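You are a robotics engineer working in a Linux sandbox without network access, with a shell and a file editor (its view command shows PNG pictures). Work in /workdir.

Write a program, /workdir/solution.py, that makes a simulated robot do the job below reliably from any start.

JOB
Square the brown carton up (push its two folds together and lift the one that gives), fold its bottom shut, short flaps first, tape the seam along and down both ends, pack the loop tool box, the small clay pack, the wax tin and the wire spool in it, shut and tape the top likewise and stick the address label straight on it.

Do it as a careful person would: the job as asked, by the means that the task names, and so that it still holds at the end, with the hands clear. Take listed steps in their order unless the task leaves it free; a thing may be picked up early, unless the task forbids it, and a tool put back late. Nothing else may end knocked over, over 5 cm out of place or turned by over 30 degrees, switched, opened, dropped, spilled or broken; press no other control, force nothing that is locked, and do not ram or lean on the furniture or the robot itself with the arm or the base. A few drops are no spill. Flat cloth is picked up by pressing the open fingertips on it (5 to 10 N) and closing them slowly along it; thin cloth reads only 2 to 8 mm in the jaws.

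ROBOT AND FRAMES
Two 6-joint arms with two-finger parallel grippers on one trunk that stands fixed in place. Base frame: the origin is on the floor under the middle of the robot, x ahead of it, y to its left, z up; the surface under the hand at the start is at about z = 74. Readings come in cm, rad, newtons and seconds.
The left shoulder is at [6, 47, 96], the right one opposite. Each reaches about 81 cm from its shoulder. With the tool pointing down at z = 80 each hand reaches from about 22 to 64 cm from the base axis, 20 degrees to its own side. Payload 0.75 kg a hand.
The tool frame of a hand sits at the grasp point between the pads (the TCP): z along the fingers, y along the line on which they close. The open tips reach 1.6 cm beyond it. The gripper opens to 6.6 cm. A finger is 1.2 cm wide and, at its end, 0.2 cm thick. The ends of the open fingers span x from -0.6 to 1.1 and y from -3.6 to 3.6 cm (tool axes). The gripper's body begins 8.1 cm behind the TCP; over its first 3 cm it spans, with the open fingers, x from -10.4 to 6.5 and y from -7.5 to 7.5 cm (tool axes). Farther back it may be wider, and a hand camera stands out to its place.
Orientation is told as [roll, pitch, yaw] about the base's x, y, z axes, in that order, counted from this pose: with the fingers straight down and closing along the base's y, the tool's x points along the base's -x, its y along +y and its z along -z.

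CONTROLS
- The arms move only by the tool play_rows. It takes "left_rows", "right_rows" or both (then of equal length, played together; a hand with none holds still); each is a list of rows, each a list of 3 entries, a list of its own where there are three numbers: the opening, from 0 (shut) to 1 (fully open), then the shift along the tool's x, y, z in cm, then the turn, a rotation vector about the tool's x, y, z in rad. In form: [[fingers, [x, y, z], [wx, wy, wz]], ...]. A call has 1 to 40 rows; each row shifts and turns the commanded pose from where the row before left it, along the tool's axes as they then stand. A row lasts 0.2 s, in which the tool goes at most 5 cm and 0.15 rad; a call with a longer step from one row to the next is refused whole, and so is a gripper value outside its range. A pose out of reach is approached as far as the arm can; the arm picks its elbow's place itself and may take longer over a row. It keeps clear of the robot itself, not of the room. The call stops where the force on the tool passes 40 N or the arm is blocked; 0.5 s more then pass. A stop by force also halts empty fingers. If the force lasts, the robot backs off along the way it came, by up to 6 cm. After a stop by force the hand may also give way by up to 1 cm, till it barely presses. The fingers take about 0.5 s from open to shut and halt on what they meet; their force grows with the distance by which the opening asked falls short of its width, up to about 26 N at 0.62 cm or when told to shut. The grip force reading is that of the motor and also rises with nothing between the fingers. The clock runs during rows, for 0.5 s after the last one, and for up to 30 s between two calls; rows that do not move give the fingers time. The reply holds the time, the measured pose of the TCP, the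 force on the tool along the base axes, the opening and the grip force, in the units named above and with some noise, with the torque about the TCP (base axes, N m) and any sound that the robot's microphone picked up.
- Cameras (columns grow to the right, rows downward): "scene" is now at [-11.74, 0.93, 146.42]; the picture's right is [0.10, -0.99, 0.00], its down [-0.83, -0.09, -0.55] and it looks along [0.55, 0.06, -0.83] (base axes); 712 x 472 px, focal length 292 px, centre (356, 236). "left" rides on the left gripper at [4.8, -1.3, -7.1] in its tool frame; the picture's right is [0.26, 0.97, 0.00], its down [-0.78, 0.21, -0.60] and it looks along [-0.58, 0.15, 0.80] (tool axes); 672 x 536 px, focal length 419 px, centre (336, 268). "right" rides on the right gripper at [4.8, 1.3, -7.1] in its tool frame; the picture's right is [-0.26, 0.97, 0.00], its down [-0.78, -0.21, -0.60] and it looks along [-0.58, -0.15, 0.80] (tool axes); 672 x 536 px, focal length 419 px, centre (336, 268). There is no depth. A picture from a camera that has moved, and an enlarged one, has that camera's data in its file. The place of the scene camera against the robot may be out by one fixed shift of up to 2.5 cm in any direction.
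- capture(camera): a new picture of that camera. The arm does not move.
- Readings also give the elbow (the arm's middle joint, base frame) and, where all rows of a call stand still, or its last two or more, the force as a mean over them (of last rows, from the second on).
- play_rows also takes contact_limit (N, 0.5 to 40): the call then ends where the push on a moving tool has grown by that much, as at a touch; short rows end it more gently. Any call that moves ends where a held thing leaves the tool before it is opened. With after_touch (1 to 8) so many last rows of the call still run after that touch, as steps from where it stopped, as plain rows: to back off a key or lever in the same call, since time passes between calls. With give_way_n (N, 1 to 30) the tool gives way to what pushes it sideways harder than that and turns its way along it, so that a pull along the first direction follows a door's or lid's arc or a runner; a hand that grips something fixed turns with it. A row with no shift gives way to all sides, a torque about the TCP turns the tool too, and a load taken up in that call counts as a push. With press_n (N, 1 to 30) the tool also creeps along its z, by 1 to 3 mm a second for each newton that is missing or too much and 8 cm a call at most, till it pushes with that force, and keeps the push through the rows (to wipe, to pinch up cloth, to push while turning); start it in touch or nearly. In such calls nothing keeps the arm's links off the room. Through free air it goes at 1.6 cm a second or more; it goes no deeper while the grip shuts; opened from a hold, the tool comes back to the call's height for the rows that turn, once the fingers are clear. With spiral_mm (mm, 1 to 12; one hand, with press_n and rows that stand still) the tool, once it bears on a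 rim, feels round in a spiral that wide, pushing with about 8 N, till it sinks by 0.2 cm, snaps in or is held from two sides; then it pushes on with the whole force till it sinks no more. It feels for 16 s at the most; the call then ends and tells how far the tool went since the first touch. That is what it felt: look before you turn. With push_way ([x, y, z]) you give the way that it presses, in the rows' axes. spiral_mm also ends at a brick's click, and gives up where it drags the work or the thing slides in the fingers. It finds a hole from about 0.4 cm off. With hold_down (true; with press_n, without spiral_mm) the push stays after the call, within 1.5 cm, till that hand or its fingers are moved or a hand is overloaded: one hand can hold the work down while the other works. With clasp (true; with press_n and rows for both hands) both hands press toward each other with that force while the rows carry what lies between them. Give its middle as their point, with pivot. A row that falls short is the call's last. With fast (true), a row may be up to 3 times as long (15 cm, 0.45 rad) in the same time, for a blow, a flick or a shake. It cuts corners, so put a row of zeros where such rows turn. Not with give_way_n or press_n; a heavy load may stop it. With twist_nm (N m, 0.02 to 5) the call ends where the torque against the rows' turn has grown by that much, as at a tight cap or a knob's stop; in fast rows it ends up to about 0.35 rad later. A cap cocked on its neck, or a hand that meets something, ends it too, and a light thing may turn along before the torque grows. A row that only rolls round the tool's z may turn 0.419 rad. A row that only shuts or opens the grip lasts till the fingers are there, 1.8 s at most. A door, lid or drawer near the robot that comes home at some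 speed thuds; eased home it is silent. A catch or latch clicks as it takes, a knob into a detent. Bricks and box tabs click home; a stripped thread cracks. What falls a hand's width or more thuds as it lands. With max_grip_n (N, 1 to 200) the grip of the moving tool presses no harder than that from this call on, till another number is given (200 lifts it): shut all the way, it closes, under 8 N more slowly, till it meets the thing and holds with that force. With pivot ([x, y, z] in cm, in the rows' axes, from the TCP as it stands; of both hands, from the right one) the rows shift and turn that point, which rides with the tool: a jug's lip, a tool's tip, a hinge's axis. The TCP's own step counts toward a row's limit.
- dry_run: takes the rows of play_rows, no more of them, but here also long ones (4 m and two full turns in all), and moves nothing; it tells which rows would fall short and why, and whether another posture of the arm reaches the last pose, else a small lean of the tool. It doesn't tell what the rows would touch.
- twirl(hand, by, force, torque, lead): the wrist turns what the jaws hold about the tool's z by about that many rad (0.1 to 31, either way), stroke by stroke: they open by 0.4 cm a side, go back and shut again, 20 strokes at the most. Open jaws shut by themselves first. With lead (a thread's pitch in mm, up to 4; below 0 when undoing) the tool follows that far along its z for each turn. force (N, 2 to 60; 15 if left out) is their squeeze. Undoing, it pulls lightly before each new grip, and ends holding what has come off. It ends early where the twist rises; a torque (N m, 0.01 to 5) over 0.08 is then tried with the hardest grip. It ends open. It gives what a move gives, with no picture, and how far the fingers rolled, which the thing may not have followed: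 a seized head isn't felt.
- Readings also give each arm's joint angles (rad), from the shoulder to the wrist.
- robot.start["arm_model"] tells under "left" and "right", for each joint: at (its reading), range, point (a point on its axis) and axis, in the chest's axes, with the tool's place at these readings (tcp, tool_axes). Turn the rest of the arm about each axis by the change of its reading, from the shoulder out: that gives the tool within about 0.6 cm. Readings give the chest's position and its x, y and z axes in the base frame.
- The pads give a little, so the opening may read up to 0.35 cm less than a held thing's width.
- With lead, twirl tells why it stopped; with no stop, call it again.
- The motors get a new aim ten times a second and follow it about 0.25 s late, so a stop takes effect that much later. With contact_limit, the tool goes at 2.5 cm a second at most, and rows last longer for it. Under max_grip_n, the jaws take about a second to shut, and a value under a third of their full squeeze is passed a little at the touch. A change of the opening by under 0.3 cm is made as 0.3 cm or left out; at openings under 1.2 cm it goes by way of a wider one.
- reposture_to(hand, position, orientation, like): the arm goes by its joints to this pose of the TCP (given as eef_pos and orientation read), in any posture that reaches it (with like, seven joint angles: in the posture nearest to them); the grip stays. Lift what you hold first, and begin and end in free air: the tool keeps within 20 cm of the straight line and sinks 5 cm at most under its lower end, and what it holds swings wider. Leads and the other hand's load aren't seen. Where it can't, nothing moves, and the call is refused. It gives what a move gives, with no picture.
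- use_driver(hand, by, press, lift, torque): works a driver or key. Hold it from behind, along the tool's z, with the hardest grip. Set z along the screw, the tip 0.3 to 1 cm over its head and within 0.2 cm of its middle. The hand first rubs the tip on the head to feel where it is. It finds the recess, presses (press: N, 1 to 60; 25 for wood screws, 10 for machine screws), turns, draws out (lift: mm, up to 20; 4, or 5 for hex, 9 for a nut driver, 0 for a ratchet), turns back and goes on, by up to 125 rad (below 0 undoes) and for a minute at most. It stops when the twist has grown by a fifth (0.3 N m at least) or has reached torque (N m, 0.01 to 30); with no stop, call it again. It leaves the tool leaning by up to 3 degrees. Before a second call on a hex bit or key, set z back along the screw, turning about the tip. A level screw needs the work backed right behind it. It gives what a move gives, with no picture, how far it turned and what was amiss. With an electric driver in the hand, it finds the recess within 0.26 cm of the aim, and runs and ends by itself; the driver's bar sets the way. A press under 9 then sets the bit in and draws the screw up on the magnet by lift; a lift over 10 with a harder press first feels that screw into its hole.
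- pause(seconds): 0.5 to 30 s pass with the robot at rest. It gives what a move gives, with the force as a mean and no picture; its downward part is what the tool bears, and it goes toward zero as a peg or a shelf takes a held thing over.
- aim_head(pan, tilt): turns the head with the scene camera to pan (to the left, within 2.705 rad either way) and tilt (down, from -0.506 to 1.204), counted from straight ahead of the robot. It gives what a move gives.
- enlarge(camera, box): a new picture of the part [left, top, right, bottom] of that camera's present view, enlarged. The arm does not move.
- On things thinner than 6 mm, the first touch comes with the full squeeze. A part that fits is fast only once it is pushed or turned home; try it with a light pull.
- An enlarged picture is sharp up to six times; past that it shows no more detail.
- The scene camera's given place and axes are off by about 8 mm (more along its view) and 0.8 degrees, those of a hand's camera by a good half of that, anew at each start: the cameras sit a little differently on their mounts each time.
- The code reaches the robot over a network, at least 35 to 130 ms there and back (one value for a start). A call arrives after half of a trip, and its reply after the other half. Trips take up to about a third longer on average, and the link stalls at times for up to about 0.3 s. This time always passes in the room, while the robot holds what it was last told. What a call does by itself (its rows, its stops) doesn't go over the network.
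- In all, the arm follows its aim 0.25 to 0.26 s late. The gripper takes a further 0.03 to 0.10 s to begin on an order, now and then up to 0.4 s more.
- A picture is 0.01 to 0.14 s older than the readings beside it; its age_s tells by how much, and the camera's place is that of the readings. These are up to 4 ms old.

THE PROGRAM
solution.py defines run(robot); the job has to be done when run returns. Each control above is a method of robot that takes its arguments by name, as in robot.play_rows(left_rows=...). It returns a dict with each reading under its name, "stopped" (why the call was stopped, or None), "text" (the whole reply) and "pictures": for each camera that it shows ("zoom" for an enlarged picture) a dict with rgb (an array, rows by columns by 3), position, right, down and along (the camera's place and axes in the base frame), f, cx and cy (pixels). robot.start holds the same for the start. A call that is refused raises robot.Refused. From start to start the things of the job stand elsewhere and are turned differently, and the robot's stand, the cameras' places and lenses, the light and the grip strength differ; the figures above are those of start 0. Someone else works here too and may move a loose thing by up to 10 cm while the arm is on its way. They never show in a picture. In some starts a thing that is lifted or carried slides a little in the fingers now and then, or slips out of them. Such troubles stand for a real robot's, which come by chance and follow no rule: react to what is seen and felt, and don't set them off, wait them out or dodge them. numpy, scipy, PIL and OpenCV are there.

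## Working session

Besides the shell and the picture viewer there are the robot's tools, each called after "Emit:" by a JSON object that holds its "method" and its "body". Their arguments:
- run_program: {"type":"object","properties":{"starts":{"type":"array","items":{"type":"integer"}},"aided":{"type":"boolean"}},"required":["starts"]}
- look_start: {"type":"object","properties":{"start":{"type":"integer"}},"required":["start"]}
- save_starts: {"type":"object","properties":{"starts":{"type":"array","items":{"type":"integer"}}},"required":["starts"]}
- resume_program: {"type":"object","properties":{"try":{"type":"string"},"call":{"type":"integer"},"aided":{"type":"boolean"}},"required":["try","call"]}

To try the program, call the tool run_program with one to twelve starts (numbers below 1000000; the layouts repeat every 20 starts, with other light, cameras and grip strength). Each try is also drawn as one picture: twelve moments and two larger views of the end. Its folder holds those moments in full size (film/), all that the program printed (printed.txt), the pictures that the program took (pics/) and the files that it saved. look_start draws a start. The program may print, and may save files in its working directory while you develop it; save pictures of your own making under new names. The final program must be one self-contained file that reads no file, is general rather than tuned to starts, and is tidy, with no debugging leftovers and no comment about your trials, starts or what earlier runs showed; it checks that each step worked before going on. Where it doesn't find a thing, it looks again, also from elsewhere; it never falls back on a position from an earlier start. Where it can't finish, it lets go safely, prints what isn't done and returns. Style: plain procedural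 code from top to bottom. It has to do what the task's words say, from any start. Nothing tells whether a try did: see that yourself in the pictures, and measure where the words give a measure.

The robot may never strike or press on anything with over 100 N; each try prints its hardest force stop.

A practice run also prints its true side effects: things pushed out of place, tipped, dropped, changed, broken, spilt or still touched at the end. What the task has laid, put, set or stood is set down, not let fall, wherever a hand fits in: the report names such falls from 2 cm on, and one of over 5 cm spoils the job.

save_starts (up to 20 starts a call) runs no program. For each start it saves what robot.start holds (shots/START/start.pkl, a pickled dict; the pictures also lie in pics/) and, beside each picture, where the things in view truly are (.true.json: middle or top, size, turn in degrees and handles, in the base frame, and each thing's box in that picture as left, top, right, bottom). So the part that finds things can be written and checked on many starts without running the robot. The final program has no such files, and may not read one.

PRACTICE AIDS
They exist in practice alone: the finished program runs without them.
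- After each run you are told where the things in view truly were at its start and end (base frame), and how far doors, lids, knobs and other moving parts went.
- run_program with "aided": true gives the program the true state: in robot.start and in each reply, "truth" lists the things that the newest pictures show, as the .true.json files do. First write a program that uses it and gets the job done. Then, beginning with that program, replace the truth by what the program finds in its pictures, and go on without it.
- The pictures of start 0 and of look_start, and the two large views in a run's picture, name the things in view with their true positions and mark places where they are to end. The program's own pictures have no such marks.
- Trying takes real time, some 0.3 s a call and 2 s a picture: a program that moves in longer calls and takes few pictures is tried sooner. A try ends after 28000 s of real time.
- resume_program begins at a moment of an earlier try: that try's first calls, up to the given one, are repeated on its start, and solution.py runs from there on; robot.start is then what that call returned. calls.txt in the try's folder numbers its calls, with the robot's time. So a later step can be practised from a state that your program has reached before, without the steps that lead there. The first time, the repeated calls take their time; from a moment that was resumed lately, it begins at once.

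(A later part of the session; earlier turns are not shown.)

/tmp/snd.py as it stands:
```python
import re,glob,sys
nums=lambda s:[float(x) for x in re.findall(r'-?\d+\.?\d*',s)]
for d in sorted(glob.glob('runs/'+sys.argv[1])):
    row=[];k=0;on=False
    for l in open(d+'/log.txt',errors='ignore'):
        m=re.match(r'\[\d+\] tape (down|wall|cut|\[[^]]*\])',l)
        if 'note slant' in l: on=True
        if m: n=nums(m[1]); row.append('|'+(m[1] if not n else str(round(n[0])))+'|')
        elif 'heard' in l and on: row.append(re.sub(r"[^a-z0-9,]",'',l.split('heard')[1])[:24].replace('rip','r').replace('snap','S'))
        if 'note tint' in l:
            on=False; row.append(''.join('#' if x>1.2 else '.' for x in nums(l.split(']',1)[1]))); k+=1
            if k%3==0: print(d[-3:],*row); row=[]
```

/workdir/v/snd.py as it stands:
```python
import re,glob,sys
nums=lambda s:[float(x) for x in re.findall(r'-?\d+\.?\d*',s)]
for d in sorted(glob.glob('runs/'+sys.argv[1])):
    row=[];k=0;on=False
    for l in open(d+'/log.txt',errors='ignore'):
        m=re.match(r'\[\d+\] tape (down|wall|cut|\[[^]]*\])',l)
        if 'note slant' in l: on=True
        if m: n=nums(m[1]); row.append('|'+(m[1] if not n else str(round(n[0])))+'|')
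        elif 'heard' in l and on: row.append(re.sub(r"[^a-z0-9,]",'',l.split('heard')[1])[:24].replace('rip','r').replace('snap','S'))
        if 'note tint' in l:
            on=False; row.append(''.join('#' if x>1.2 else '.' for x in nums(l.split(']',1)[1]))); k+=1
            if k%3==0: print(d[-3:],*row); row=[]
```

Emit:
{"method": "run_program", "body": {"starts": [104,105,106,110,112,113,114,115,116,117,118,119]}}

```text
start 104: the program ran to its end; ended at 1965 s after 983 calls; force stops 0; side effects: none; picture: runs/133_start104/film.png
truly, at the start (base frame, cm): brown carton middle [36.7, -13.4, 74.2], turned -68.0 degrees; loop tool box middle [40.3, 20.0, 75.2], turned 6.0 degrees; brown carton inside top [32.8, -15.0, 81.8], turned -68.0 degrees; small clay pack middle [42.4, 32.2, 75.6], turned -3.0 degrees; wax tin middle [33.5, 11.7, 75.3], turned 110.0 degrees; wire spool middle [32.1, 27.7, 75.7], turned 2.0 degrees; address label middle [58.5, 19.2, 81.5], turned -104.0 degrees; brown carton left wall middle [35.4, -10.2, 74.8], turned to 2.0 degrees (shut 90.0, open 0.0); brown carton left bottom flap middle [27.8, -13.3, 74.8], turned to 0.0 degrees (shut 90.0, open 0.0); brown carton front bottom flap middle [28.7, -16.7, 74.2], turned to 0.0 degrees (shut 90.0, open 0.0); brown carton left top flap middle [43.0, -7.1, 74.8], turned to 0.0 degrees (shut 90.0, open 0.0); brown carton front top flap middle [44.7, -10.2, 74.2], turned to 0.0 degrees (shut 90.0, open 0.0); brown carton back wall middle [42.4, -27.3, 75.1], turned to 178.0 degrees (shut 90.0, open 0.0); brown carton back bottom flap middle [34.4, -30.6, 75.1], turned to 0.0 degrees (shut 90.0, open 0.0); brown carton back top flap middle [50.4, -24.0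, 75.1], turned to 0.0 degrees (shut 90.0, open 0.0); lid middle [46.0, 42.5, 84.6], turned -90.0 degrees
truly, at the end (base frame, cm): brown carton middle [41.5, -8.4, 79.0], turned -74.0 degrees; address label middle [31.3, -11.5, 84.0], turned -163.0 degrees; lid middle [46.0, 42.5, 84.6], turned -90.0 degrees; lid middle [46.0, -72.0, 84.6], turned -90.0 degrees; shellac tub middle [46.0, 42.5, 79.4], turned -90.0 degrees; clay slip tub middle [46.0, -72.0, 79.4], turned -90.0 degrees; red tape gun middle [50.1, -48.2, 76.9], turned 7.0 degrees
truly, parts that move: brown carton left wall turns from 90 (shut) to 0 (open) degrees: 2 at the start, 2 to 135 on the way, 88.4 at the end; brown carton left bottom flap turns from 90 (shut) to 0 (open) degrees: 0 at the start, -1.4 to 163.7 on the way, 89.7 at the end; brown carton front bottom flap turns from 90 (shut) to 0 (open) degrees: 0 at the start, -24.9 to 90.9 on the way, 90 at the end; brown carton left top flap turns from 90 (shut) to 0 (open) degrees: 0 at the start, 0 to 166.9 on the way, 100 at the end; brown carton front top flap turns from 90 (shut) to 0 (open) degrees: 0 at the start, -39.8 to 90.7 on the way, 90.5 at the end; brown carton back wall turns from 90 (shut) to 0 (open) degrees: 178 at the start, 45 to 178 on the way, 91.6 at the end; brown carton back bottom flap turns from 90 (shut) to 0 (open) degrees: 0 at the start, -24.9 to 90.8 on the way, 90 at the end; brown carton back top flap turns from 90 (shut) to 0 (open) degrees: 0 at the start, -42.2 to 90.6 on the way, 90.4 at the end
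While trying to make room: the clay pack has been moved

start 105: the program ran to its end; ended at 1642 s after 807 calls; force stops 0; side effects: none; picture: runs/133_start105/film.png
truly, at the start (base frame, cm): loop tool box middle [42.8, 19.3, 75.2], turned -95.0 degrees; brown carton inside top [34.8, -7.8, 81.8], turned -69.0 degrees; small clay pack middle [29.7, 13.9, 75.6], turned 61.0 degrees; wax tin middle [33.9, 30.1, 75.3], turned -60.0 degrees; wire spool middle [53.4, 39.9, 75.7], turned 54.0 degrees; address label middle [54.7, 15.0, 81.5], turned -67.0 degrees; brown carton left bottom flap middle [29.8, -6.0, 74.8], turned to 0.0 degrees (shut 90.0, open 0.0); brown carton left wall middle [37.5, -3.0, 74.8], turned to 2.0 degrees (shut 90.0, open 0.0); brown carton front bottom flap middle [30.7, -9.5, 74.2], turned to 0.0 degrees (shut 90.0, open 0.0); lid middle [41.0, 47.5, 84.6], turned -90.0 degrees; label feeder middle [57.0, 16.0, 77.7], turned -67.0 degrees; brown carton left top flap middle [45.2, 0.0, 74.8], turned to 0.0 degrees (shut 90.0, open 0.0); brown carton front top flap middle [46.8, -3.1, 74.2], turned to 0.0 degrees (shut 90.0, open 0.0); brown carton back wall middle [44.2, -20.3, 75.1], turned to 178.0 degrees (shut 90.0, open 0.0); brown carton back bottom flap middle [36.2, -23.4, 75.1], turned to 0.0 degrees (shut 90.0, open 0.0); shellac tub middle [41.0, 47.5, 79.4], turned -90.0 degrees
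truly, at the end (base frame, cm): brown carton middle [40.6, -8.2, 79.0], turned -76.0 degrees; address label middle [29.8, -10.9, 84.0], turned -165.0 degrees; lid middle [41.0, 47.5, 84.6], turned -90.0 degrees; lid middle [41.0, -67.0, 84.6], turned -90.0 degrees; shellac tub middle [41.0, 47.5, 79.4], turned -90.0 degrees; clay slip tub middle [41.0, -67.0, 79.4], turned -90.0 degrees; red tape gun middle [43.6, -43.1, 76.9], turned 7.0 degrees
truly, parts that move: brown carton left bottom flap turns from 90 (shut) to 0 (open) degrees: 0 at the start, -1 to 165.3 on the way, 89.7 at the end; brown carton left wall turns from 90 (shut) to 0 (open) degrees: 2 at the start, 2 to 135 on the way, 88.7 at the end; brown carton front bottom flap turns from 90 (shut) to 0 (open) degrees: 0 at the start, -25.9 to 91 on the way, 90 at the end; brown carton left top flap turns from 90 (shut) to 0 (open) degrees: 0 at the start, 0 to 166.8 on the way, 101.4 at the end; brown carton front top flap turns from 90 (shut) to 0 (open) degrees: 0 at the start, -42.4 to 90.8 on the way, 90.7 at the end; brown carton back wall turns from 90 (shut) to 0 (open) degrees: 178 at the start, 45 to 178 on the way, 91.3 at the end; brown carton back bottom flap turns from 90 (shut) to 0 (open) degrees: 0 at the start, -24.5 to 90.7 on the way, 90 at the end; brown carton back top flap turns from 90 (shut) to 0 (open) degrees: 0 at the start, -41.8 to 91.1 on the way, 90.9 at the end

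start 106: the program ran to its end; ended at 1441 s after 737 calls; force stops 0; side effects: none; picture: runs/133_start106/film.png
truly, at the start (base frame, cm): brown carton middle [43.0, -10.7, 74.2], turned -80.0 degrees; loop tool box middle [42.2, 18.3, 75.2], turned 100.0 degrees; brown carton inside top [38.9, -11.4, 81.8], turned -80.0 degrees; small clay pack middle [31.9, 14.1, 75.6], turned -54.0 degrees; wax tin middle [39.5, 36.2, 75.3], turned -137.0 degrees; wire spool middle [30.4, 30.6, 75.7], turned 36.0 degrees; address label middle [55.0, 20.1, 81.5], turned -83.0 degrees; lid middle [41.0, 47.5, 84.6], turned -90.0 degrees; brown carton left bottom flap middle [34.3, -8.7, 74.8], turned to 0.0 degrees (shut 90.0, open 0.0); brown carton front bottom flap middle [34.5, -12.2, 74.2], turned to 0.0 degrees (shut 90.0, open 0.0); brown carton left wall middle [42.4, -7.2, 74.8], turned to 2.0 degrees (shut 90.0, open 0.0); shellac tub middle [41.0, 47.5, 79.4], turned -90.0 degrees; brown carton left top flap middle [50.5, -5.8, 74.8], turned to 0.0 degrees (shut 90.0, open 0.0); brown carton front top flap middle [51.5, -9.2, 74.2], turned to 0.0 degrees (shut 90.0, open 0.0); brown carton back bottom flap middle [37.1, -27.0, 75.1], turned to 0.0 degrees (shut 90.0, open 0.0); brown carton back wall middle [45.6, -25.5, 75.1], turned to 178.0 degrees (shut 90.0, open 0.0)
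truly, at the end (base frame, cm): brown carton middle [47.8, -5.7, 79.0], turned -76.0 degrees; loop tool box middle [43.5, -6.4, 75.9], turned 102.0 degrees; brown carton inside top [40.3, -7.6, 74.8], turned -76.0 degrees; small clay pack middle [37.1, -8.0, 76.3], turned -75.0 degrees; wax tin middle [37.1, -7.9, 79.2], turned 47.0 degrees; wire spool middle [43.9, -6.1, 78.8], turned -118.0 degrees; address label middle [55.0, 20.1, 81.5], turned -83.0 degrees; lid middle [41.0, 47.5, 84.6], turned -90.0 degrees; lid middle [41.0, -67.0, 84.6], turned -90.0 degrees; shellac tub middle [41.0, 47.5, 79.4], turned -90.0 degrees; clay slip tub middle [41.0, -67.0, 79.4], turned -90.0 degrees; red tape gun middle [43.7, -43.1, 76.9], turned 7.0 degrees
truly, parts that move: brown carton left bottom flap turns from 90 (shut) to 0 (open) degrees: 0 at the start, 0 to 169.7 on the way, 89.9 at the end; brown carton front bottom flap turns from 90 (shut) to 0 (open) degrees: 0 at the start, -24.5 to 91 on the way, 90.2 at the end; brown carton left wall turns from 90 (shut) to 0 (open) degrees: 2 at the start, 2 to 135 on the way, 91.1 at the end; brown carton left top flap turns from 90 (shut) to 0 (open) degrees: 0 at the start, 0 to 0.3 on the way, 0.3 at the end; brown carton front top flap turns from 90 (shut) to 0 (open) degrees: 0 at the start, -39 to 3.2 on the way, -19.6 at the end; brown carton back bottom flap turns from 90 (shut) to 0 (open) degrees: 0 at the start, -25.3 to 90.9 on the way, 90.2 at the end; brown carton back wall turns from 90 (shut) to 0 (open) degrees: 178 at the start, 45 to 178 on the way, 88.9 at the end; brown carton back top flap turns from 90 (shut) to 0 (open) degrees: 0 at the start, -119.9 to 3.2 on the way, -64.2 at the end
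While trying to pack the clay pack: the clay pack lies where it cannot be gripped
While trying to pack the clay pack: a pose is out of reach of the left hand
While trying to pack the clay pack: a pose is out of reach of the left hand
While trying to fold the top's short flaps: the flap is not in the left hand
While trying to fold the top's short flaps: the flap is not in the left hand
While trying to fold the top's short flaps: the flap is not in the left hand
FAILED fold the top's short flaps

start 110: the program ran to its end; ended at 1608 s after 797 calls; force stops 0; side effects: none; picture: runs/133_start110/film.png
truly, at the start (base frame, cm): loop tool box middle [42.5, 21.7, 75.2], turned -135.0 degrees; brown carton inside top [43.8, -3.4, 81.8], turned -142.0 degrees; small clay pack middle [34.4, 9.8, 75.6], turned -152.0 degrees; wax tin middle [29.2, 34.7, 75.3], turned 20.0 degrees; wire spool middle [39.2, 32.2, 75.7], turned -14.0 degrees; address label middle [56.8, 20.9, 81.5], turned -91.0 degrees; brown carton back bottom flap middle [29.2, -9.2, 75.1], turned to 0.0 degrees (shut 90.0, open 0.0); brown carton back wall middle [34.5, -16.0, 75.1], turned to 178.0 degrees (shut 90.0, open 0.0); brown carton front bottom flap middle [41.0, 0.1, 74.2], turned to 0.0 degrees (shut 90.0, open 0.0); lid middle [41.0, 47.5, 84.6], turned -90.0 degrees; brown carton left bottom flap middle [44.0, 1.9, 74.8], turned to 0.0 degrees (shut 90.0, open 0.0); brown carton left wall middle [49.1, -4.6, 74.8], turned to 2.0 degrees (shut 90.0, open 0.0); brown carton back top flap middle [39.9, -22.8, 75.1], turned to 0.0 degrees (shut 90.0, open 0.0); brown carton front top flap middle [51.7, -13.5, 74.2], turned to 0.0 degrees (shut 90.0, open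 0.0); brown carton left top flap middle [54.2, -11.1, 74.8], turned to 0.0 degrees (shut 90.0, open 0.0); shellac tub middle [41.0, 47.5, 79.4], turned -90.0 degrees
truly, at the end (base frame, cm): brown carton middle [41.5, -8.9, 79.0], turned -78.0 degrees; address label middle [30.8, -11.6, 84.0], turned -168.0 degrees; lid middle [41.0, 47.5, 84.6], turned -90.0 degrees; lid middle [41.0, -67.0, 84.6], turned -90.0 degrees; shellac tub middle [41.0, 47.5, 79.4], turned -90.0 degrees; clay slip tub middle [41.0, -67.0, 79.4], turned -90.0 degrees; red tape gun middle [43.0, -43.0, 76.9], turned 6.0 degrees
truly, parts that move: brown carton back bottom flap turns from 90 (shut) to 0 (open) degrees: 0 at the start, -24.6 to 90.7 on the way, 90 at the end; brown carton back wall turns from 90 (shut) to 0 (open) degrees: 178 at the start, 45 to 178 on the way, 90.9 at the end; brown carton front bottom flap turns from 90 (shut) to 0 (open) degrees: 0 at the start, -25.7 to 90.9 on the way, 90 at the end; brown carton left bottom flap turns from 90 (shut) to 0 (open) degrees: 0 at the start, -1.4 to 163.3 on the way, 89.7 at the end; brown carton left wall turns from 90 (shut) to 0 (open) degrees: 2 at the start, 2 to 135 on the way, 89.1 at the end; brown carton back top flap turns from 90 (shut) to 0 (open) degrees: 0 at the start, -39.5 to 90.8 on the way, 90.7 at the end; brown carton front top flap turns from 90 (shut) to 0 (open) degrees: 0 at the start, -36.5 to 90.6 on the way, 90.6 at the end; brown carton left top flap turns from 90 (shut) to 0 (open) degrees: 0 at the start, 0 to 164.5 on the way, 96.1 at the end

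start 112: the program ran to its end; ended at 1654 s after 788 calls; force stops 0; side effects: none; picture: runs/133_start112/film.png
truly, at the start (base frame, cm): brown carton middle [46.8, -9.1, 74.2], turned -77.0 degrees; loop tool box middle [45.8, 16.2, 75.2], turned 32.0 degrees; brown carton inside top [42.7, -10.0, 81.8], turned -77.0 degrees; small clay pack middle [32.6, 15.7, 75.6], turned 1.0 degrees; wax tin middle [33.3, 30.4, 75.3], turned -177.0 degrees; wire spool middle [54.8, 31.3, 75.7], turned -152.0 degrees; address label middle [59.9, 14.2, 81.5], turned -76.0 degrees; lid middle [46.0, 47.5, 84.6], turned -90.0 degrees; brown carton left bottom flap middle [38.0, -7.5, 74.8], turned to 0.0 degrees (shut 90.0, open 0.0); brown carton front bottom flap middle [38.4, -11.0, 74.2], turned to 0.0 degrees (shut 90.0, open 0.0); brown carton left wall middle [46.0, -5.7, 74.8], turned to 2.0 degrees (shut 90.0, open 0.0); shellac tub middle [46.0, 47.5, 79.4], turned -90.0 degrees; brown carton left top flap middle [54.1, -3.8, 74.8], turned to 0.0 degrees (shut 90.0, open 0.0); label feeder middle [62.4, 14.8, 77.7], turned -76.0 degrees; brown carton back bottom flap middle [41.7, -25.6, 75.1], turned to 0.0 degrees (shut 90.0, open 0.0); brown carton front top flap middle [55.2, -7.2, 74.2], turned to 0.0 degrees (shut 90.0, open 0.0)
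truly, at the end (base frame, cm): brown carton middle [40.8, -8.6, 79.0], turned -76.0 degrees; address label middle [30.3, -11.3, 84.0], turned -165.0 degrees; lid middle [46.0, 47.5, 84.6], turned -90.0 degrees; lid middle [46.0, -67.0, 84.6], turned -90.0 degrees; shellac tub middle [46.0, 47.5, 79.4], turned -90.0 degrees; clay slip tub middle [46.0, -67.0, 79.4], turned -90.0 degrees; red tape gun middle [48.3, -42.8, 76.9], turned 6.0 degrees
truly, parts that move: brown carton left bottom flap turns from 90 (shut) to 0 (open) degrees: 0 at the start, -1.1 to 165.9 on the way, 89.7 at the end; brown carton front bottom flap turns from 90 (shut) to 0 (open) degrees: 0 at the start, -25.5 to 90.8 on the way, 90 at the end; brown carton left wall turns from 90 (shut) to 0 (open) degrees: 2 at the start, 2 to 135 on the way, 87.4 at the end; brown carton left top flap turns from 90 (shut) to 0 (open) degrees: 0 at the start, -0.1 to 145.1 on the way, 91 at the end; brown carton back bottom flap turns from 90 (shut) to 0 (open) degrees: 0 at the start, -24.1 to 90.6 on the way, 90 at the end; brown carton front top flap turns from 90 (shut) to 0 (open) degrees: 0 at the start, -38.7 to 90.4 on the way, 90.3 at the end; brown carton back wall turns from 90 (shut) to 0 (open) degrees: 178 at the start, 45 to 178 on the way, 92.6 at the end; brown carton back top flap turns from 90 (shut) to 0 (open) degrees: 0 at the start, -44.5 to 90.6 on the way, 90.4 at the end

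start 113: the program ran to its end; ended at 1544 s after 747 calls; force stops 0; side effects: none; picture: runs/133_start113/film.png
truly, at the start (base frame, cm): brown carton middle [42.2, -6.5, 74.2], turned -59.0 degrees; loop tool box middle [55.9, 34.5, 75.2], turned 171.0 degrees; brown carton inside top [38.6, -8.6, 81.8], turned -59.0 degrees; small clay pack middle [44.7, 14.4, 75.6], turned 60.0 degrees; wax tin middle [33.1, 19.7, 75.3], turned -53.0 degrees; wire spool middle [32.7, 39.3, 75.7], turned 145.0 degrees; address label middle [60.5, 21.2, 81.5], turned -94.0 degrees; brown carton left bottom flap middle [33.3, -7.7, 74.8], turned to 0.0 degrees (shut 90.0, open 0.0); brown carton front bottom flap middle [34.8, -10.9, 74.2], turned to 0.0 degrees (shut 90.0, open 0.0); brown carton left wall middle [40.4, -3.5, 74.8], turned to 2.0 degrees (shut 90.0, open 0.0); brown carton left top flap middle [47.5, 0.7, 74.8], turned to 0.0 degrees (shut 90.0, open 0.0); brown carton back bottom flap middle [42.4, -23.8, 75.1], turned to 0.0 degrees (shut 90.0, open 0.0); brown carton front top flap middle [49.6, -2.1, 74.2], turned to 0.0 degrees (shut 90.0, open 0.0); brown carton back wall middle [49.8, -19.4, 75.1], turned to 178.0 degrees (shut 90.0, open 0.0); brown carton back top flap middle [57.3, -15.0, 75.1], turned to 0.0 degrees (shut 90.0, open 0.0); lid middle [46.0, 47.5, 84.6], turned -90.0 degrees
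truly, at the end (base frame, cm): brown carton middle [40.8, -8.9, 79.0], turned -76.0 degrees; address label middle [30.1, -11.8, 84.0], turned -166.0 degrees; lid middle [46.0, 47.5, 84.6], turned -90.0 degrees; lid middle [46.0, -67.0, 84.6], turned -90.0 degrees; shellac tub middle [46.0, 47.5, 79.4], turned -90.0 degrees; clay slip tub middle [46.0, -67.0, 79.4], turned -90.0 degrees; red tape gun middle [48.4, -42.8, 76.9], turned 6.0 degrees
truly, parts that move: brown carton left bottom flap turns from 90 (shut) to 0 (open) degrees: 0 at the start, -1 to 157.3 on the way, 89.7 at the end; brown carton front bottom flap turns from 90 (shut) to 0 (open) degrees: 0 at the start, -26.2 to 90.5 on the way, 90 at the end; brown carton left wall turns from 90 (shut) to 0 (open) degrees: 2 at the start, 2 to 135 on the way, 88.6 at the end; brown carton left top flap turns from 90 (shut) to 0 (open) degrees: 0 at the start, 0 to 165 on the way, 100.2 at the end; brown carton back bottom flap turns from 90 (shut) to 0 (open) degrees: 0 at the start, -25.7 to 90.6 on the way, 90 at the end; brown carton front top flap turns from 90 (shut) to 0 (open) degrees: 0 at the start, -41.3 to 90.8 on the way, 90.7 at the end; brown carton back wall turns from 90 (shut) to 0 (open) degrees: 178 at the start, 45 to 178 on the way, 91.4 at the end; brown carton back top flap turns from 90 (shut) to 0 (open) degrees: 0 at the start, -45.9 to 90.9 on the way, 90.7 at the end

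start 114: the program ran to its end; ended at 1683 s after 855 calls; force stops 0; side effects: none; picture: runs/133_start114/film.png
truly, at the start (base frame, cm): brown carton middle [46.0, -9.5, 74.2], turned -90.0 degrees; loop tool box middle [48.0, 8.7, 75.2], turned -117.0 degrees; brown carton inside top [41.8, -9.5, 81.8], turned -90.0 degrees; small clay pack middle [34.1, 19.3, 75.6], turned 75.0 degrees; wax tin middle [48.3, 25.1, 75.3], turned -25.0 degrees; wire spool middle [32.4, 31.4, 75.7], turned 81.0 degrees; address label middle [58.0, 15.0, 81.5], turned -90.0 degrees; lid middle [46.0, 42.5, 84.6], turned -90.0 degrees; shellac tub middle [46.0, 42.5, 79.4], turned -90.0 degrees; label feeder middle [60.6, 15.0, 77.7], turned -90.0 degrees; brown carton left bottom flap middle [37.8, -6.0, 74.8], turned to 0.0 degrees (shut 90.0, open 0.0); brown carton front bottom flap middle [37.4, -9.5, 74.2], turned to 0.0 degrees (shut 90.0, open 0.0); brown carton left wall middle [46.0, -6.0, 74.8], turned to 2.0 degrees (shut 90.0, open 0.0); brown carton back bottom flap middle [37.4, -24.5, 75.1], turned to 0.0 degrees (shut 90.0, open 0.0); brown carton left top flap middle [54.2, -6.0, 74.8], turned to 0.0 degrees (shut 90.0, open 0.0); brown carton back wall middle [46.0, -24.5, 75.1], turned to 178.0 degrees (shut 90.0, open 0.0)
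truly, at the end (base frame, cm): brown carton middle [40.6, -7.8, 79.0], turned -74.0 degrees; address label middle [30.2, -11.0, 84.0], turned -164.0 degrees; lid middle [46.0, 42.5, 84.6], turned -90.0 degrees; lid middle [46.0, -72.0, 84.6], turned -90.0 degrees; shellac tub middle [46.0, 42.5, 79.4], turned -90.0 degrees; clay slip tub middle [46.0, -72.0, 79.4], turned -90.0 degrees; red tape gun middle [48.4, -48.7, 76.9], turned 5.0 degrees
truly, parts that move: brown carton left bottom flap turns from 90 (shut) to 0 (open) degrees: 0 at the start, -1.3 to 167.2 on the way, 89.7 at the end; brown carton front bottom flap turns from 90 (shut) to 0 (open) degrees: 0 at the start, -25 to 90.8 on the way, 90 at the end; brown carton left wall turns from 90 (shut) to 0 (open) degrees: 2 at the start, 2 to 135 on the way, 88.5 at the end; brown carton back bottom flap turns from 90 (shut) to 0 (open) degrees: 0 at the start, -24.6 to 90.8 on the way, 90 at the end; brown carton left top flap turns from 90 (shut) to 0 (open) degrees: 0 at the start, 0 to 145.1 on the way, 91.4 at the end; brown carton back wall turns from 90 (shut) to 0 (open) degrees: 178 at the start, 45 to 178 on the way, 91.5 at the end; brown carton front top flap turns from 90 (shut) to 0 (open) degrees: 0 at the start, -34.9 to 90.5 on the way, 90.4 at the end; brown carton right bottom flap turns from 90 (shut) to 0 (open) degrees: -0 at the start, -0 to 169.6 on the way, 89.7 at the end
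While trying to make room: the loop tool box has been moved

start 115: the program ran to its end; ended at 1624 s after 799 calls; force stops 0; side effects: none; picture: runs/133_start115/film.png
truly, at the start (base frame, cm): brown carton middle [44.5, -11.6, 74.2], turned -93.0 degrees; loop tool box middle [38.7, 16.7, 75.2], turned -25.0 degrees; brown carton inside top [40.3, -11.4, 81.8], turned -93.0 degrees; small clay pack middle [34.4, 29.3, 75.6], turned -71.0 degrees; wax tin middle [49.8, 26.8, 75.3], turned -18.0 degrees; wire spool middle [38.2, 7.1, 75.7], turned -124.0 degrees; address label middle [55.6, 11.7, 81.5], turned -96.0 degrees; lid middle [41.0, 42.5, 84.6], turned -90.0 degrees; brown carton left bottom flap middle [36.5, -7.7, 74.8], turned to 0.0 degrees (shut 90.0, open 0.0); brown carton front bottom flap middle [35.9, -11.2, 74.2], turned to 0.0 degrees (shut 90.0, open 0.0); brown carton left wall middle [44.7, -8.1, 74.8], turned to 2.0 degrees (shut 90.0, open 0.0); brown carton back bottom flap middle [35.2, -26.2, 75.1], turned to 0.0 degrees (shut 90.0, open 0.0); label feeder middle [58.2, 11.5, 77.7], turned -96.0 degrees; shellac tub middle [41.0, 42.5, 79.4], turned -90.0 degrees; brown carton back wall middle [43.9, -26.6, 75.1], turned to 178.0 degrees (shut 90.0, open 0.0); brown carton left top flap middle [52.9, -8.5, 74.8], turned to 0.0 degrees (shut 90.0, open 0.0)
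truly, at the end (base frame, cm): brown carton middle [39.7, -8.5, 79.0], turned -76.0 degrees; address label middle [29.3, -11.7, 84.0], turned -166.0 degrees; lid middle [41.0, 42.5, 84.6], turned -90.0 degrees; lid middle [41.0, -72.0, 84.6], turned -90.0 degrees; shellac tub middle [41.0, 42.5, 79.4], turned -90.0 degrees; clay slip tub middle [41.0, -72.0, 79.4], turned -90.0 degrees; red tape gun middle [44.1, -48.2, 76.9], turned 7.0 degrees
truly, parts that move: brown carton left bottom flap turns from 90 (shut) to 0 (open) degrees: 0 at the start, -1.2 to 161.6 on the way, 89.7 at the end; brown carton front bottom flap turns from 90 (shut) to 0 (open) degrees: 0 at the start, -25.8 to 90.5 on the way, 90 at the end; brown carton left wall turns from 90 (shut) to 0 (open) degrees: 2 at the start, 2 to 135 on the way, 87.4 at the end; brown carton back bottom flap turns from 90 (shut) to 0 (open) degrees: 0 at the start, -25.3 to 90.5 on the way, 90 at the end; brown carton back wall turns from 90 (shut) to 0 (open) degrees: 178 at the start, 45 to 178 on the way, 92.6 at the end; brown carton left top flap turns from 90 (shut) to 0 (open) degrees: 0 at the start, 0 to 163.1 on the way, 98.9 at the end; brown carton front top flap turns from 90 (shut) to 0 (open) degrees: 0 at the start, -40.7 to 90.5 on the way, 90.4 at the end; brown carton back top flap turns from 90 (shut) to 0 (open) degrees: 0 at the start, -41.6 to 90.6 on the way, 90.5 at the end

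start 116: the program ran to its end; ended at 2003 s after 1020 calls; force stops 0; side effects: none; picture: runs/133_start116/film.png
truly, at the start (base frame, cm): loop tool box middle [35.3, 19.6, 75.2], turned -62.0 degrees; brown carton inside top [52.4, -10.9, 81.8], turned -141.0 degrees; small clay pack middle [34.8, 6.3, 75.6], turned -125.0 degrees; wax tin middle [56.7, 24.6, 75.3], turned -112.0 degrees; wire spool middle [32.6, 32.6, 75.7], turned 42.0 degrees; address label middle [47.0, 12.8, 81.5], turned -105.0 degrees; lid middle [46.0, 42.5, 84.6], turned -90.0 degrees; brown carton back bottom flap middle [37.9, -16.8, 75.1], turned to 0.0 degrees (shut 90.0, open 0.0); shellac tub middle [46.0, 42.5, 79.4], turned -90.0 degrees; label feeder middle [49.5, 12.2, 77.7], turned -105.0 degrees; brown carton front bottom flap middle [49.6, -7.4, 74.2], turned to 0.0 degrees (shut 90.0, open 0.0); brown carton back wall middle [43.3, -23.6, 75.1], turned to 178.0 degrees (shut 90.0, open 0.0); brown carton left bottom flap middle [52.6, -5.6, 74.8], turned to 0.0 degrees (shut 90.0, open 0.0); brown carton left wall middle [57.7, -12.0, 74.8], turned to 2.0 degrees (shut 90.0, open 0.0); brown carton back top flap middle [48.7, -30.3, 75.1], turned to 0.0 degrees (shut 90.0, open 0.0); brown carton front top flap middle [60.4, -20.9, 74.2], turned to 0.0 degrees (shut 90.0, open 0.0)
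truly, at the end (base frame, cm): brown carton middle [40.8, -7.8, 79.0], turned -76.0 degrees; address label middle [30.2, -11.0, 84.0], turned -166.0 degrees; lid middle [46.0, 42.5, 84.6], turned -90.0 degrees; lid middle [46.0, -72.0, 84.6], turned -90.0 degrees; shellac tub middle [46.0, 42.5, 79.4], turned -90.0 degrees; clay slip tub middle [46.0, -72.0, 79.4], turned -90.0 degrees; red tape gun middle [49.8, -48.3, 76.9], turned 6.0 degrees
truly, parts that move: brown carton back bottom flap turns from 90 (shut) to 0 (open) degrees: 0 at the start, -25.8 to 90.6 on the way, 90 at the end; brown carton front bottom flap turns from 90 (shut) to 0 (open) degrees: 0 at the start, -26 to 90.6 on the way, 90 at the end; brown carton back wall turns from 90 (shut) to 0 (open) degrees: 178 at the start, 45 to 178 on the way, 92.6 at the end; brown carton left bottom flap turns from 90 (shut) to 0 (open) degrees: 0 at the start, 0 to 165.2 on the way, 89.7 at the end; brown carton left wall turns from 90 (shut) to 0 (open) degrees: 2 at the start, 2 to 135 on the way, 87.4 at the end; brown carton back top flap turns from 90 (shut) to 0 (open) degrees: 0 at the start, -37.7 to 90.4 on the way, 90.2 at the end; brown carton front top flap turns from 90 (shut) to 0 (open) degrees: 0 at the start, -35.6 to 90.5 on the way, 90.4 at the end; brown carton left top flap turns from 90 (shut) to 0 (open) degrees: 0 at the start, 0 to 164.4 on the way, 99.7 at the end
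While trying to pack the clay pack: the clay pack has been moved

start 117: the program ran to its end; ended at 1936 s after 952 calls; force stops 0; side effects: none; picture: runs/133_start117/film.png
truly, at the start (base frame, cm): brown carton middle [45.6, -11.7, 74.2], turned -98.0 degrees; loop tool box middle [46.5, 9.3, 75.2], turned 88.0 degrees; brown carton inside top [41.4, -11.1, 81.8], turned -98.0 degrees; small clay pack middle [35.8, 16.9, 75.6], turned -118.0 degrees; wax tin middle [32.1, 35.3, 75.3], turned -13.0 degrees; wire spool middle [54.0, 28.0, 75.7], turned 33.0 degrees; address label middle [57.4, 12.9, 81.5], turned -70.0 degrees; brown carton left bottom flap middle [37.9, -7.0, 74.8], turned to 0.0 degrees (shut 90.0, open 0.0); brown carton front bottom flap middle [37.1, -10.5, 74.2], turned to 0.0 degrees (shut 90.0, open 0.0); brown carton left wall middle [46.1, -8.2, 74.8], turned to 2.0 degrees (shut 90.0, open 0.0); brown carton back bottom flap middle [35.0, -25.3, 75.1], turned to 0.0 degrees (shut 90.0, open 0.0); label feeder middle [59.8, 13.8, 77.7], turned -70.0 degrees; brown carton back wall middle [43.5, -26.5, 75.1], turned to 178.0 degrees (shut 90.0, open 0.0); lid middle [46.0, 42.5, 84.6], turned -90.0 degrees; brown carton left top flap middle [54.3, -9.3, 74.8], turned to 0.0 degrees (shut 90.0, open 0.0); brown carton front top flap middle [54.2, -12.8, 74.2], turned to 0.0 degrees (shut 90.0, open 0.0)
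truly, at the end (base frame, cm): brown carton middle [40.6, -8.4, 79.0], turned -76.0 degrees; address label middle [30.4, -10.5, 84.0], turned -166.0 degrees; lid middle [46.0, 42.5, 84.6], turned -90.0 degrees; lid middle [46.0, -72.0, 84.6], turned -90.0 degrees; shellac tub middle [46.0, 42.5, 79.4], turned -90.0 degrees; clay slip tub middle [46.0, -72.0, 79.4], turned -90.0 degrees; red tape gun middle [48.3, -48.1, 76.9], turned 6.0 degrees
truly, parts that move: brown carton left bottom flap turns from 90 (shut) to 0 (open) degrees: 0 at the start, -1.4 to 162.7 on the way, 89.7 at the end; brown carton front bottom flap turns from 90 (shut) to 0 (open) degrees: 0 at the start, -25.1 to 90.6 on the way, 90 at the end; brown carton left wall turns from 90 (shut) to 0 (open) degrees: 2 at the start, 2 to 135 on the way, 87.4 at the end; brown carton back bottom flap turns from 90 (shut) to 0 (open) degrees: 0 at the start, -24.3 to 90.5 on the way, 90 at the end; brown carton back wall turns from 90 (shut) to 0 (open) degrees: 178 at the start, 45 to 178 on the way, 92.6 at the end; brown carton left top flap turns from 90 (shut) to 0 (open) degrees: 0 at the start, -0.1 to 166.9 on the way, 98.4 at the end; brown carton front top flap turns from 90 (shut) to 0 (open) degrees: 0 at the start, -40.8 to 90.5 on the way, 90.4 at the end; brown carton back top flap turns from 90 (shut) to 0 (open) degrees: 0 at the start, -40.3 to 90.6 on the way, 90.4 at the end
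While trying to pack the loop tool box: the loop tool box is not in the left hand
While trying to pack the loop tool box: the loop tool box is not in the left hand
While trying to tape the top: the tape gun is not in the right hand

start 118: the program ran to its end; ended at 2191 s after 1131 calls; force stops 0; side effects: none; picture: runs/133_start118/film.png
truly, at the start (base frame, cm): brown carton middle [41.4, -12.8, 74.2], turned -88.0 degrees; loop tool box middle [44.2, 18.0, 75.2], turned 78.0 degrees; brown carton inside top [37.2, -12.9, 81.8], turned -88.0 degrees; small clay pack middle [33.1, 5.3, 75.6], turned -74.0 degrees; wax tin middle [33.5, 16.5, 75.3], turned -65.0 degrees; wire spool middle [61.2, 26.7, 75.7], turned -144.0 degrees; address label middle [60.3, 8.8, 81.5], turned -62.0 degrees; brown carton left bottom flap middle [33.0, -9.5, 74.8], turned to 0.0 degrees (shut 90.0, open 0.0); brown carton front bottom flap middle [32.7, -13.1, 74.2], turned to 0.0 degrees (shut 90.0, open 0.0); brown carton left wall middle [41.2, -9.3, 74.8], turned to 2.0 degrees (shut 90.0, open 0.0); lid middle [46.0, 42.5, 84.6], turned -90.0 degrees; brown carton left top flap middle [49.5, -9.0, 74.8], turned to 0.0 degrees (shut 90.0, open 0.0); brown carton back bottom flap middle [33.3, -28.0, 75.1], turned to 0.0 degrees (shut 90.0, open 0.0); brown carton front top flap middle [50.0, -12.5, 74.2], turned to 0.0 degrees (shut 90.0, open 0.0); brown carton back wall middle [41.9, -27.7, 75.1], turned to 178.0 degrees (shut 90.0, open 0.0); shellac tub middle [46.0, 42.5, 79.4], turned -90.0 degrees
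truly, at the end (base frame, cm): brown carton middle [41.1, -7.8, 79.0], turned -75.0 degrees; address label middle [30.4, -9.9, 84.0], turned -163.0 degrees; lid middle [46.0, 42.5, 84.6], turned -90.0 degrees; lid middle [46.0, -72.0, 84.6], turned -90.0 degrees; shellac tub middle [46.0, 42.5, 79.4], turned -90.0 degrees; clay slip tub middle [46.0, -72.0, 79.4], turned -90.0 degrees; red tape gun middle [49.4, -48.7, 76.9], turned 7.0 degrees
truly, parts that move: brown carton left bottom flap turns from 90 (shut) to 0 (open) degrees: 0 at the start, 0 to 164.8 on the way, 89.7 at the end; brown carton front bottom flap turns from 90 (shut) to 0 (open) degrees: 0 at the start, -26.4 to 90.6 on the way, 90 at the end; brown carton left wall turns from 90 (shut) to 0 (open) degrees: 2 at the start, 2 to 135 on the way, 87.4 at the end; brown carton left top flap turns from 90 (shut) to 0 (open) degrees: 0 at the start, 0 to 162.9 on the way, 97.4 at the end; brown carton back bottom flap turns from 90 (shut) to 0 (open) degrees: 0 at the start, -25.1 to 90.6 on the way, 90 at the end; brown carton front top flap turns from 90 (shut) to 0 (open) degrees: 0 at the start, -40.9 to 90.5 on the way, 90.3 at the end; brown carton back wall turns from 90 (shut) to 0 (open) degrees: 178 at the start, 45 to 178 on the way, 92.6 at the end; brown carton back top flap turns from 90 (shut) to 0 (open) degrees: 0 at the start, -41.7 to 90.4 on the way, 90.2 at the end
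While trying to make room: the wax tin is not in the left hand
While trying to make room: the wax tin is not in the left hand
While trying to make room: the clay pack is not in the left hand

start 119: the program ran to its end; ended at 1650 s after 821 calls; force stops 0; side effects: none; picture: runs/133_start119/film.png
truly, at the start (base frame, cm): loop tool box middle [62.6, 32.0, 75.2], turned 79.0 degrees; brown carton inside top [44.1, -5.1, 81.8], turned -126.0 degrees; small clay pack middle [45.7, 31.7, 75.6], turned 161.0 degrees; wax tin middle [28.1, 27.8, 75.3], turned 97.0 degrees; wire spool middle [31.7, 13.7, 75.7], turned 171.0 degrees; address label middle [53.5, 15.0, 81.5], turned -76.0 degrees; lid middle [41.0, 47.5, 84.6], turned -90.0 degrees; brown carton back bottom flap middle [31.7, -14.6, 75.1], turned to 0.0 degrees (shut 90.0, open 0.0); shellac tub middle [41.0, 47.5, 79.4], turned -90.0 degrees; brown carton back wall middle [38.7, -19.7, 75.1], turned to 178.0 degrees (shut 90.0, open 0.0); brown carton front bottom flap middle [40.5, -2.5, 74.2], turned to 0.0 degrees (shut 90.0, open 0.0); label feeder middle [56.0, 15.7, 77.7], turned -76.0 degrees; brown carton left bottom flap middle [42.9, 0.1, 74.8], turned to 0.0 degrees (shut 90.0, open 0.0); brown carton left wall middle [49.6, -4.7, 74.8], turned to 2.0 degrees (shut 90.0, open 0.0); brown carton back top flap middle [45.7, -24.8, 75.1], turned to 0.0 degrees (shut 90.0, open 0.0); brown carton front top flap middle [54.5, -12.7, 74.2], turned to 0.0 degrees (shut 90.0, open 0.0)
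truly, at the end (base frame, cm): brown carton middle [41.2, -8.8, 79.0], turned -77.0 degrees; address label middle [30.9, -11.0, 84.0], turned -166.0 degrees; lid middle [41.0, 47.5, 84.6], turned -90.0 degrees; lid middle [41.0, -67.0, 84.6], turned -90.0 degrees; shellac tub middle [41.0, 47.5, 79.4], turned -90.0 degrees; clay slip tub middle [41.0, -67.0, 79.4], turned -90.0 degrees; red tape gun middle [44.0, -43.3, 76.9], turned 6.0 degrees
truly, parts that move: brown carton back bottom flap turns from 90 (shut) to 0 (open) degrees: 0 at the start, -25.1 to 91 on the way, 90 at the end; brown carton back wall turns from 90 (shut) to 0 (open) degrees: 178 at the start, 45 to 178 on the way, 90.1 at the end; brown carton front bottom flap turns from 90 (shut) to 0 (open) degrees: 0 at the start, -26.3 to 91.1 on the way, 90 at the end; brown carton left bottom flap turns from 90 (shut) to 0 (open) degrees: 0 at the start, -1.3 to 165.4 on the way, 89.7 at the end; brown carton left wall turns from 90 (shut) to 0 (open) degrees: 2 at the start, 2 to 135 on the way, 89.9 at the end; brown carton back top flap turns from 90 (shut) to 0 (open) degrees: 0 at the start, -40.5 to 90.8 on the way, 90.6 at the end; brown carton front top flap turns from 90 (shut) to 0 (open) degrees: 0 at the start, -39 to 90.8 on the way, 90.6 at the end; brown carton left top flap turns from 90 (shut) to 0 (open) degrees: 0 at the start, 0 to 162.8 on the way, 98.1 at the end
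```

```bash
cd /workdir; python3 /tmp/snd.py "133_*" | sed 's/r r r r r r |22| |24|/R6/; s/r r r |9|/R3/; s/#########/#9/; s/|wall|/W/g; s/|down|/D/g; s/|cut|/C/g' | cut -c1-170; sed -n '/== done 11/,$p' runs/133_start106/log.txt | sed 's/  */ /g; s/ q \[.*//; s/array//g; s/ er \[[^]]*\]//' | cut -c1-190 | head -50
```

```text
104 |-2| r W r D R3 R6 r W C S #9 ##. ###
104 r D R3 R6 r,r W C S #9 ### ###
104 ### ... ...
104 ### ... ...
104 |-2| r,r,S,r,r W r D R3 R6 r,r,S,r W r C S #9 ### ###
105 |-2| r,r W r D R3 R6 r,r W C S #9 ### ###
105 ### ... ...
105 ### ... ...
105 |-2| W |-2| r,S,r,S,r,ri W r D R3 R6 r,r,S,r W r C S #9 ### ###
106 |-2| W |-2| r,r W r D R3 R6 r,r W C S #9 ### ###
106 ### ... ...
106 ### ... ...
110 |-2| r,r W D r R3 R6 r,r W C S #9 ### ###
110 ### ... ...
110 ### ... ...
110 |-2| r,r W r D R3 R6 r,r W S,r C S #9 ### ###
112 |-2| r,r W r D R3 R6 r,r,r W C S #9 ### ###
112 ### ... ...
112 ### ... ...
112 |-2| r,S,r,S,r,ri W r D R3 R6 r,r W S,r C S #9 ### ###
113 |-2| r,r W r D R3 R6 r,r W C S #9 ### ###
113 ### ... ...
113 ### ... ...
113 |-2| r,S,r,r,S,ri W r D R3 R6 r,r W S,r C S #9 ### ###
114 |-2| r,r W r D R3 R6 r,r,r W C S #9 ### ###
114 ### ... ...
114 ### ... ...
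114 |-2| r,S,r,S,r W r D R3 R6 r,r,S,r W C S #9 ### ###
115 |-2| r,r,r W D R3 r r r,r r r r |22| |24| r,r W C S #9 ### ###
115 ### ... ...
115 ### ... ...
115 |-2| r,S,r,r,S,ri W r D R3 R6 r,r,S,r W r C S #9 ### ###
116 |-2| r W r D R3 R6 r,r W C S #9 ### ###
116 ### ... ...
116 ### ... ...
116 |-2| r,S W r D R3 r r,r r r r r |22| |24| r,r,S,r W r C S #9 ### ..#
116 |-2| r,S W r D R3 R6 r,r,S,r W r C S #9 ### ..#
116 |-2| r,r,S,r,r W r D R3 R6 r,r,S,r W r C S #9 ### ###
117 |-2| r,r W r D R3 R6 r,r W C S #9 ### ###
117 ### ... ...
117 ### ... ...
117 ......... ..# ..#
117 |-2| r,S,r,r W r D R3 r r r r,r r r |22| |24| r,r,S,r W r C S #9 ### ###
118 |-2| r,r W r D R3 R6 r W C S #9 ### ###
118 ### ... ...
118 ### ... ...
118 |-2| r,S W r D R3 R6 r,r,S,r W C S #9 ### ..#
118 |-2| r,S,r,S W r D R3 R6 r,r,S,r W r C S #9 ### ..#
118 |-2| r,S,r,r,S,ri W D R3 R6 r,r,S,r W r C S #9 ### ###
119 |-2| r,r W r D R3 R6 r,r W C S #9 ### ###
119 ### ... ...
119 ### ... ...
119 |-2| r,S,r,S,r,ri W r D R3 R6 r,r,S,r W r C S #9 ### ###
== done 11 pack the loop tool box tries 1 call 476 t 996.6
[479] carton [ 34.4 -7.3 9.6 0. -21.5 -20.5 -1. -1. ] 0.54 0.77 
[480] clay pack 0.82 0.75 [52.8 34.1 0. ] None
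[480] grasp clay pack [ 52.8 34.1 180. ] 1.8 [16 0 0]
[484] clay pack 0.88 0.88 [52.4 34.1 0. ] None
[490] clay pack there 0.83 [52.4 34.1 0. ] None
width 4.48
[498] down l tip [31.6 -8.2 76.6] e [ 0. -0. 0.3] F [ 0. -1. 2.] w 4.48
packed clay pack 0.002 {'loop tool box': 0.16, 'clay pack': 0.002, 'wire spool': 0.0, 'wax tin': 0.0} None
[507] carton [ 34.4 -7.3 9.6 0. -23. -20.5 -1. -1. ] 0.56 0.79 
[508] clay pack 0.33 -0.11 [52.4 34.1 0. ] None
packed clay pack 0.002 {'loop tool box': 0.178, 'clay pack': 0.002, 'wire spool': 0.0, 'wax tin': 0.0} None
[513] grasp clay pack [ 52.4 34.1 180. ] 1.8 [16 0 0]
[517] clay pack 0.13 0.00 [52.4 34.1 0. ] None
[520] clay pack 0.33 -0.11 [52.4 34.1 0. ] None
[521] clay pack 0.49 -0.12 [52.4 34.1 0. ] None
[522] clay pack 0.35 0.92 [52.4 34.1 0. ] None
[523] clay pack 0.54 0.22 [ 25.2 -15.5 91.1] None
[523] grasp clay pack [ 25.2 -15.5 91.1] -5.3 [16 0 0]
[523] MISHAP the clay pack lies where it cannot be gripped
[523] at l tip [ 24.9 55.1 108.5] e [0.1 0.2 0.1] F [ 2. 0. -0.] w 6.58
[523] at r tip [ 24.5 -55.1 108.6] e [-0.3 -0.1 0.1] F [-0. -1. -0.] w 3.22
where sight_item:108 < pick:112 < pack:70
[539] carton [ 34.4 -7.3 9.6 0. -23. -20.5 -1. -1. ] 0.55 0.79 
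[540] clay pack 0.57 0.22 [ 25.2 -15.4 90.4] None
[540] note draw 0 -1 [-6.9 4. 0. ]
 [543] TEXT ["left hand out of reach, approached as far as the arm can: row 18 (row 18: the arm would meet the robot's body; short by 0.4 cm and 0.0 rad)"]
[544] MISHAP a pose is out of reach of the left hand
[544] at l tip [ 21.8 -10.5 75.5] e [ 2.9 1.2 -15.7] F [-2. 6. 1.] w 0.0
[544] at r tip [ 24.8 -54.9 108.4] e [ 0. 0.1 -0. ] F [ 1. -2. 0.] w 4.2
where drag:82 < drag_item:195 < shift_item:200 < pack:68
 [546] REFUSED reposture_to it found no way there; nothing moved
 [548] REFUSED reposture_to it found no way there; nothing moved
 [552] REFUSED reposture_to it found no way there; nothing moved
 [554] REFUSED reposture_to it found no way there; nothing moved
[562] carton [ 40.7 -7.5 12.1 -0.9 -32. -20.5 0.5 -1.5] 0.61 0.82 
[563] clay pack 0.56 0.04 [ 25.2 -15.4 90.4] None
packed clay pack 0.025 {'loop tool box': 0.214, 'clay pack': 0.025, 'wire spool': 0.0, 'wax tin': 0.0} None
[568] note draw 20 1 [-4. 6.9 0. ]
 [574] TEXT ["left hand out of reach, approached as far as the arm can: row 22 (row 22: the arm would meet the robot's body; short by 0.7 cm and 0.0 rad)"]
 [575] STOP stopped (left hand): the arm was blocked (hand on the robot's body); the commanded pose is now the measured one
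[575] MISHAP a pose is out of reach of the left hand
[575] at l tip [ 22.9 -10.2 76.2] e [ 1.4 -1.2 -15. ] F [-1. 3. 1.] w 0.0
[575] at r tip [ 24.8 -55. 108.5] e [0.1 0. 0.1] F [ 0. -0. -0.] w 5.21
where drag:82 < drag_item:195 < shift_item:200 < pack:68
 [577] STOP stopped (left hand): the arm was blocked (hand on the robot's body); the commanded pose is now the measured one
 [579] STOP stopped (left hand): the arm was blocked (hand on the robot's body); the commanded pose is now the measured one
 [583] REFUSED reposture_to it found no way there; nothing moved
 [585] REFUSED reposture_to it found no way there; nothing moved
[593] carton [ 41.9 -7.1 11.7 -0.6 -33. -19.5 0.5 -1.5] 0.60 0.82 
```

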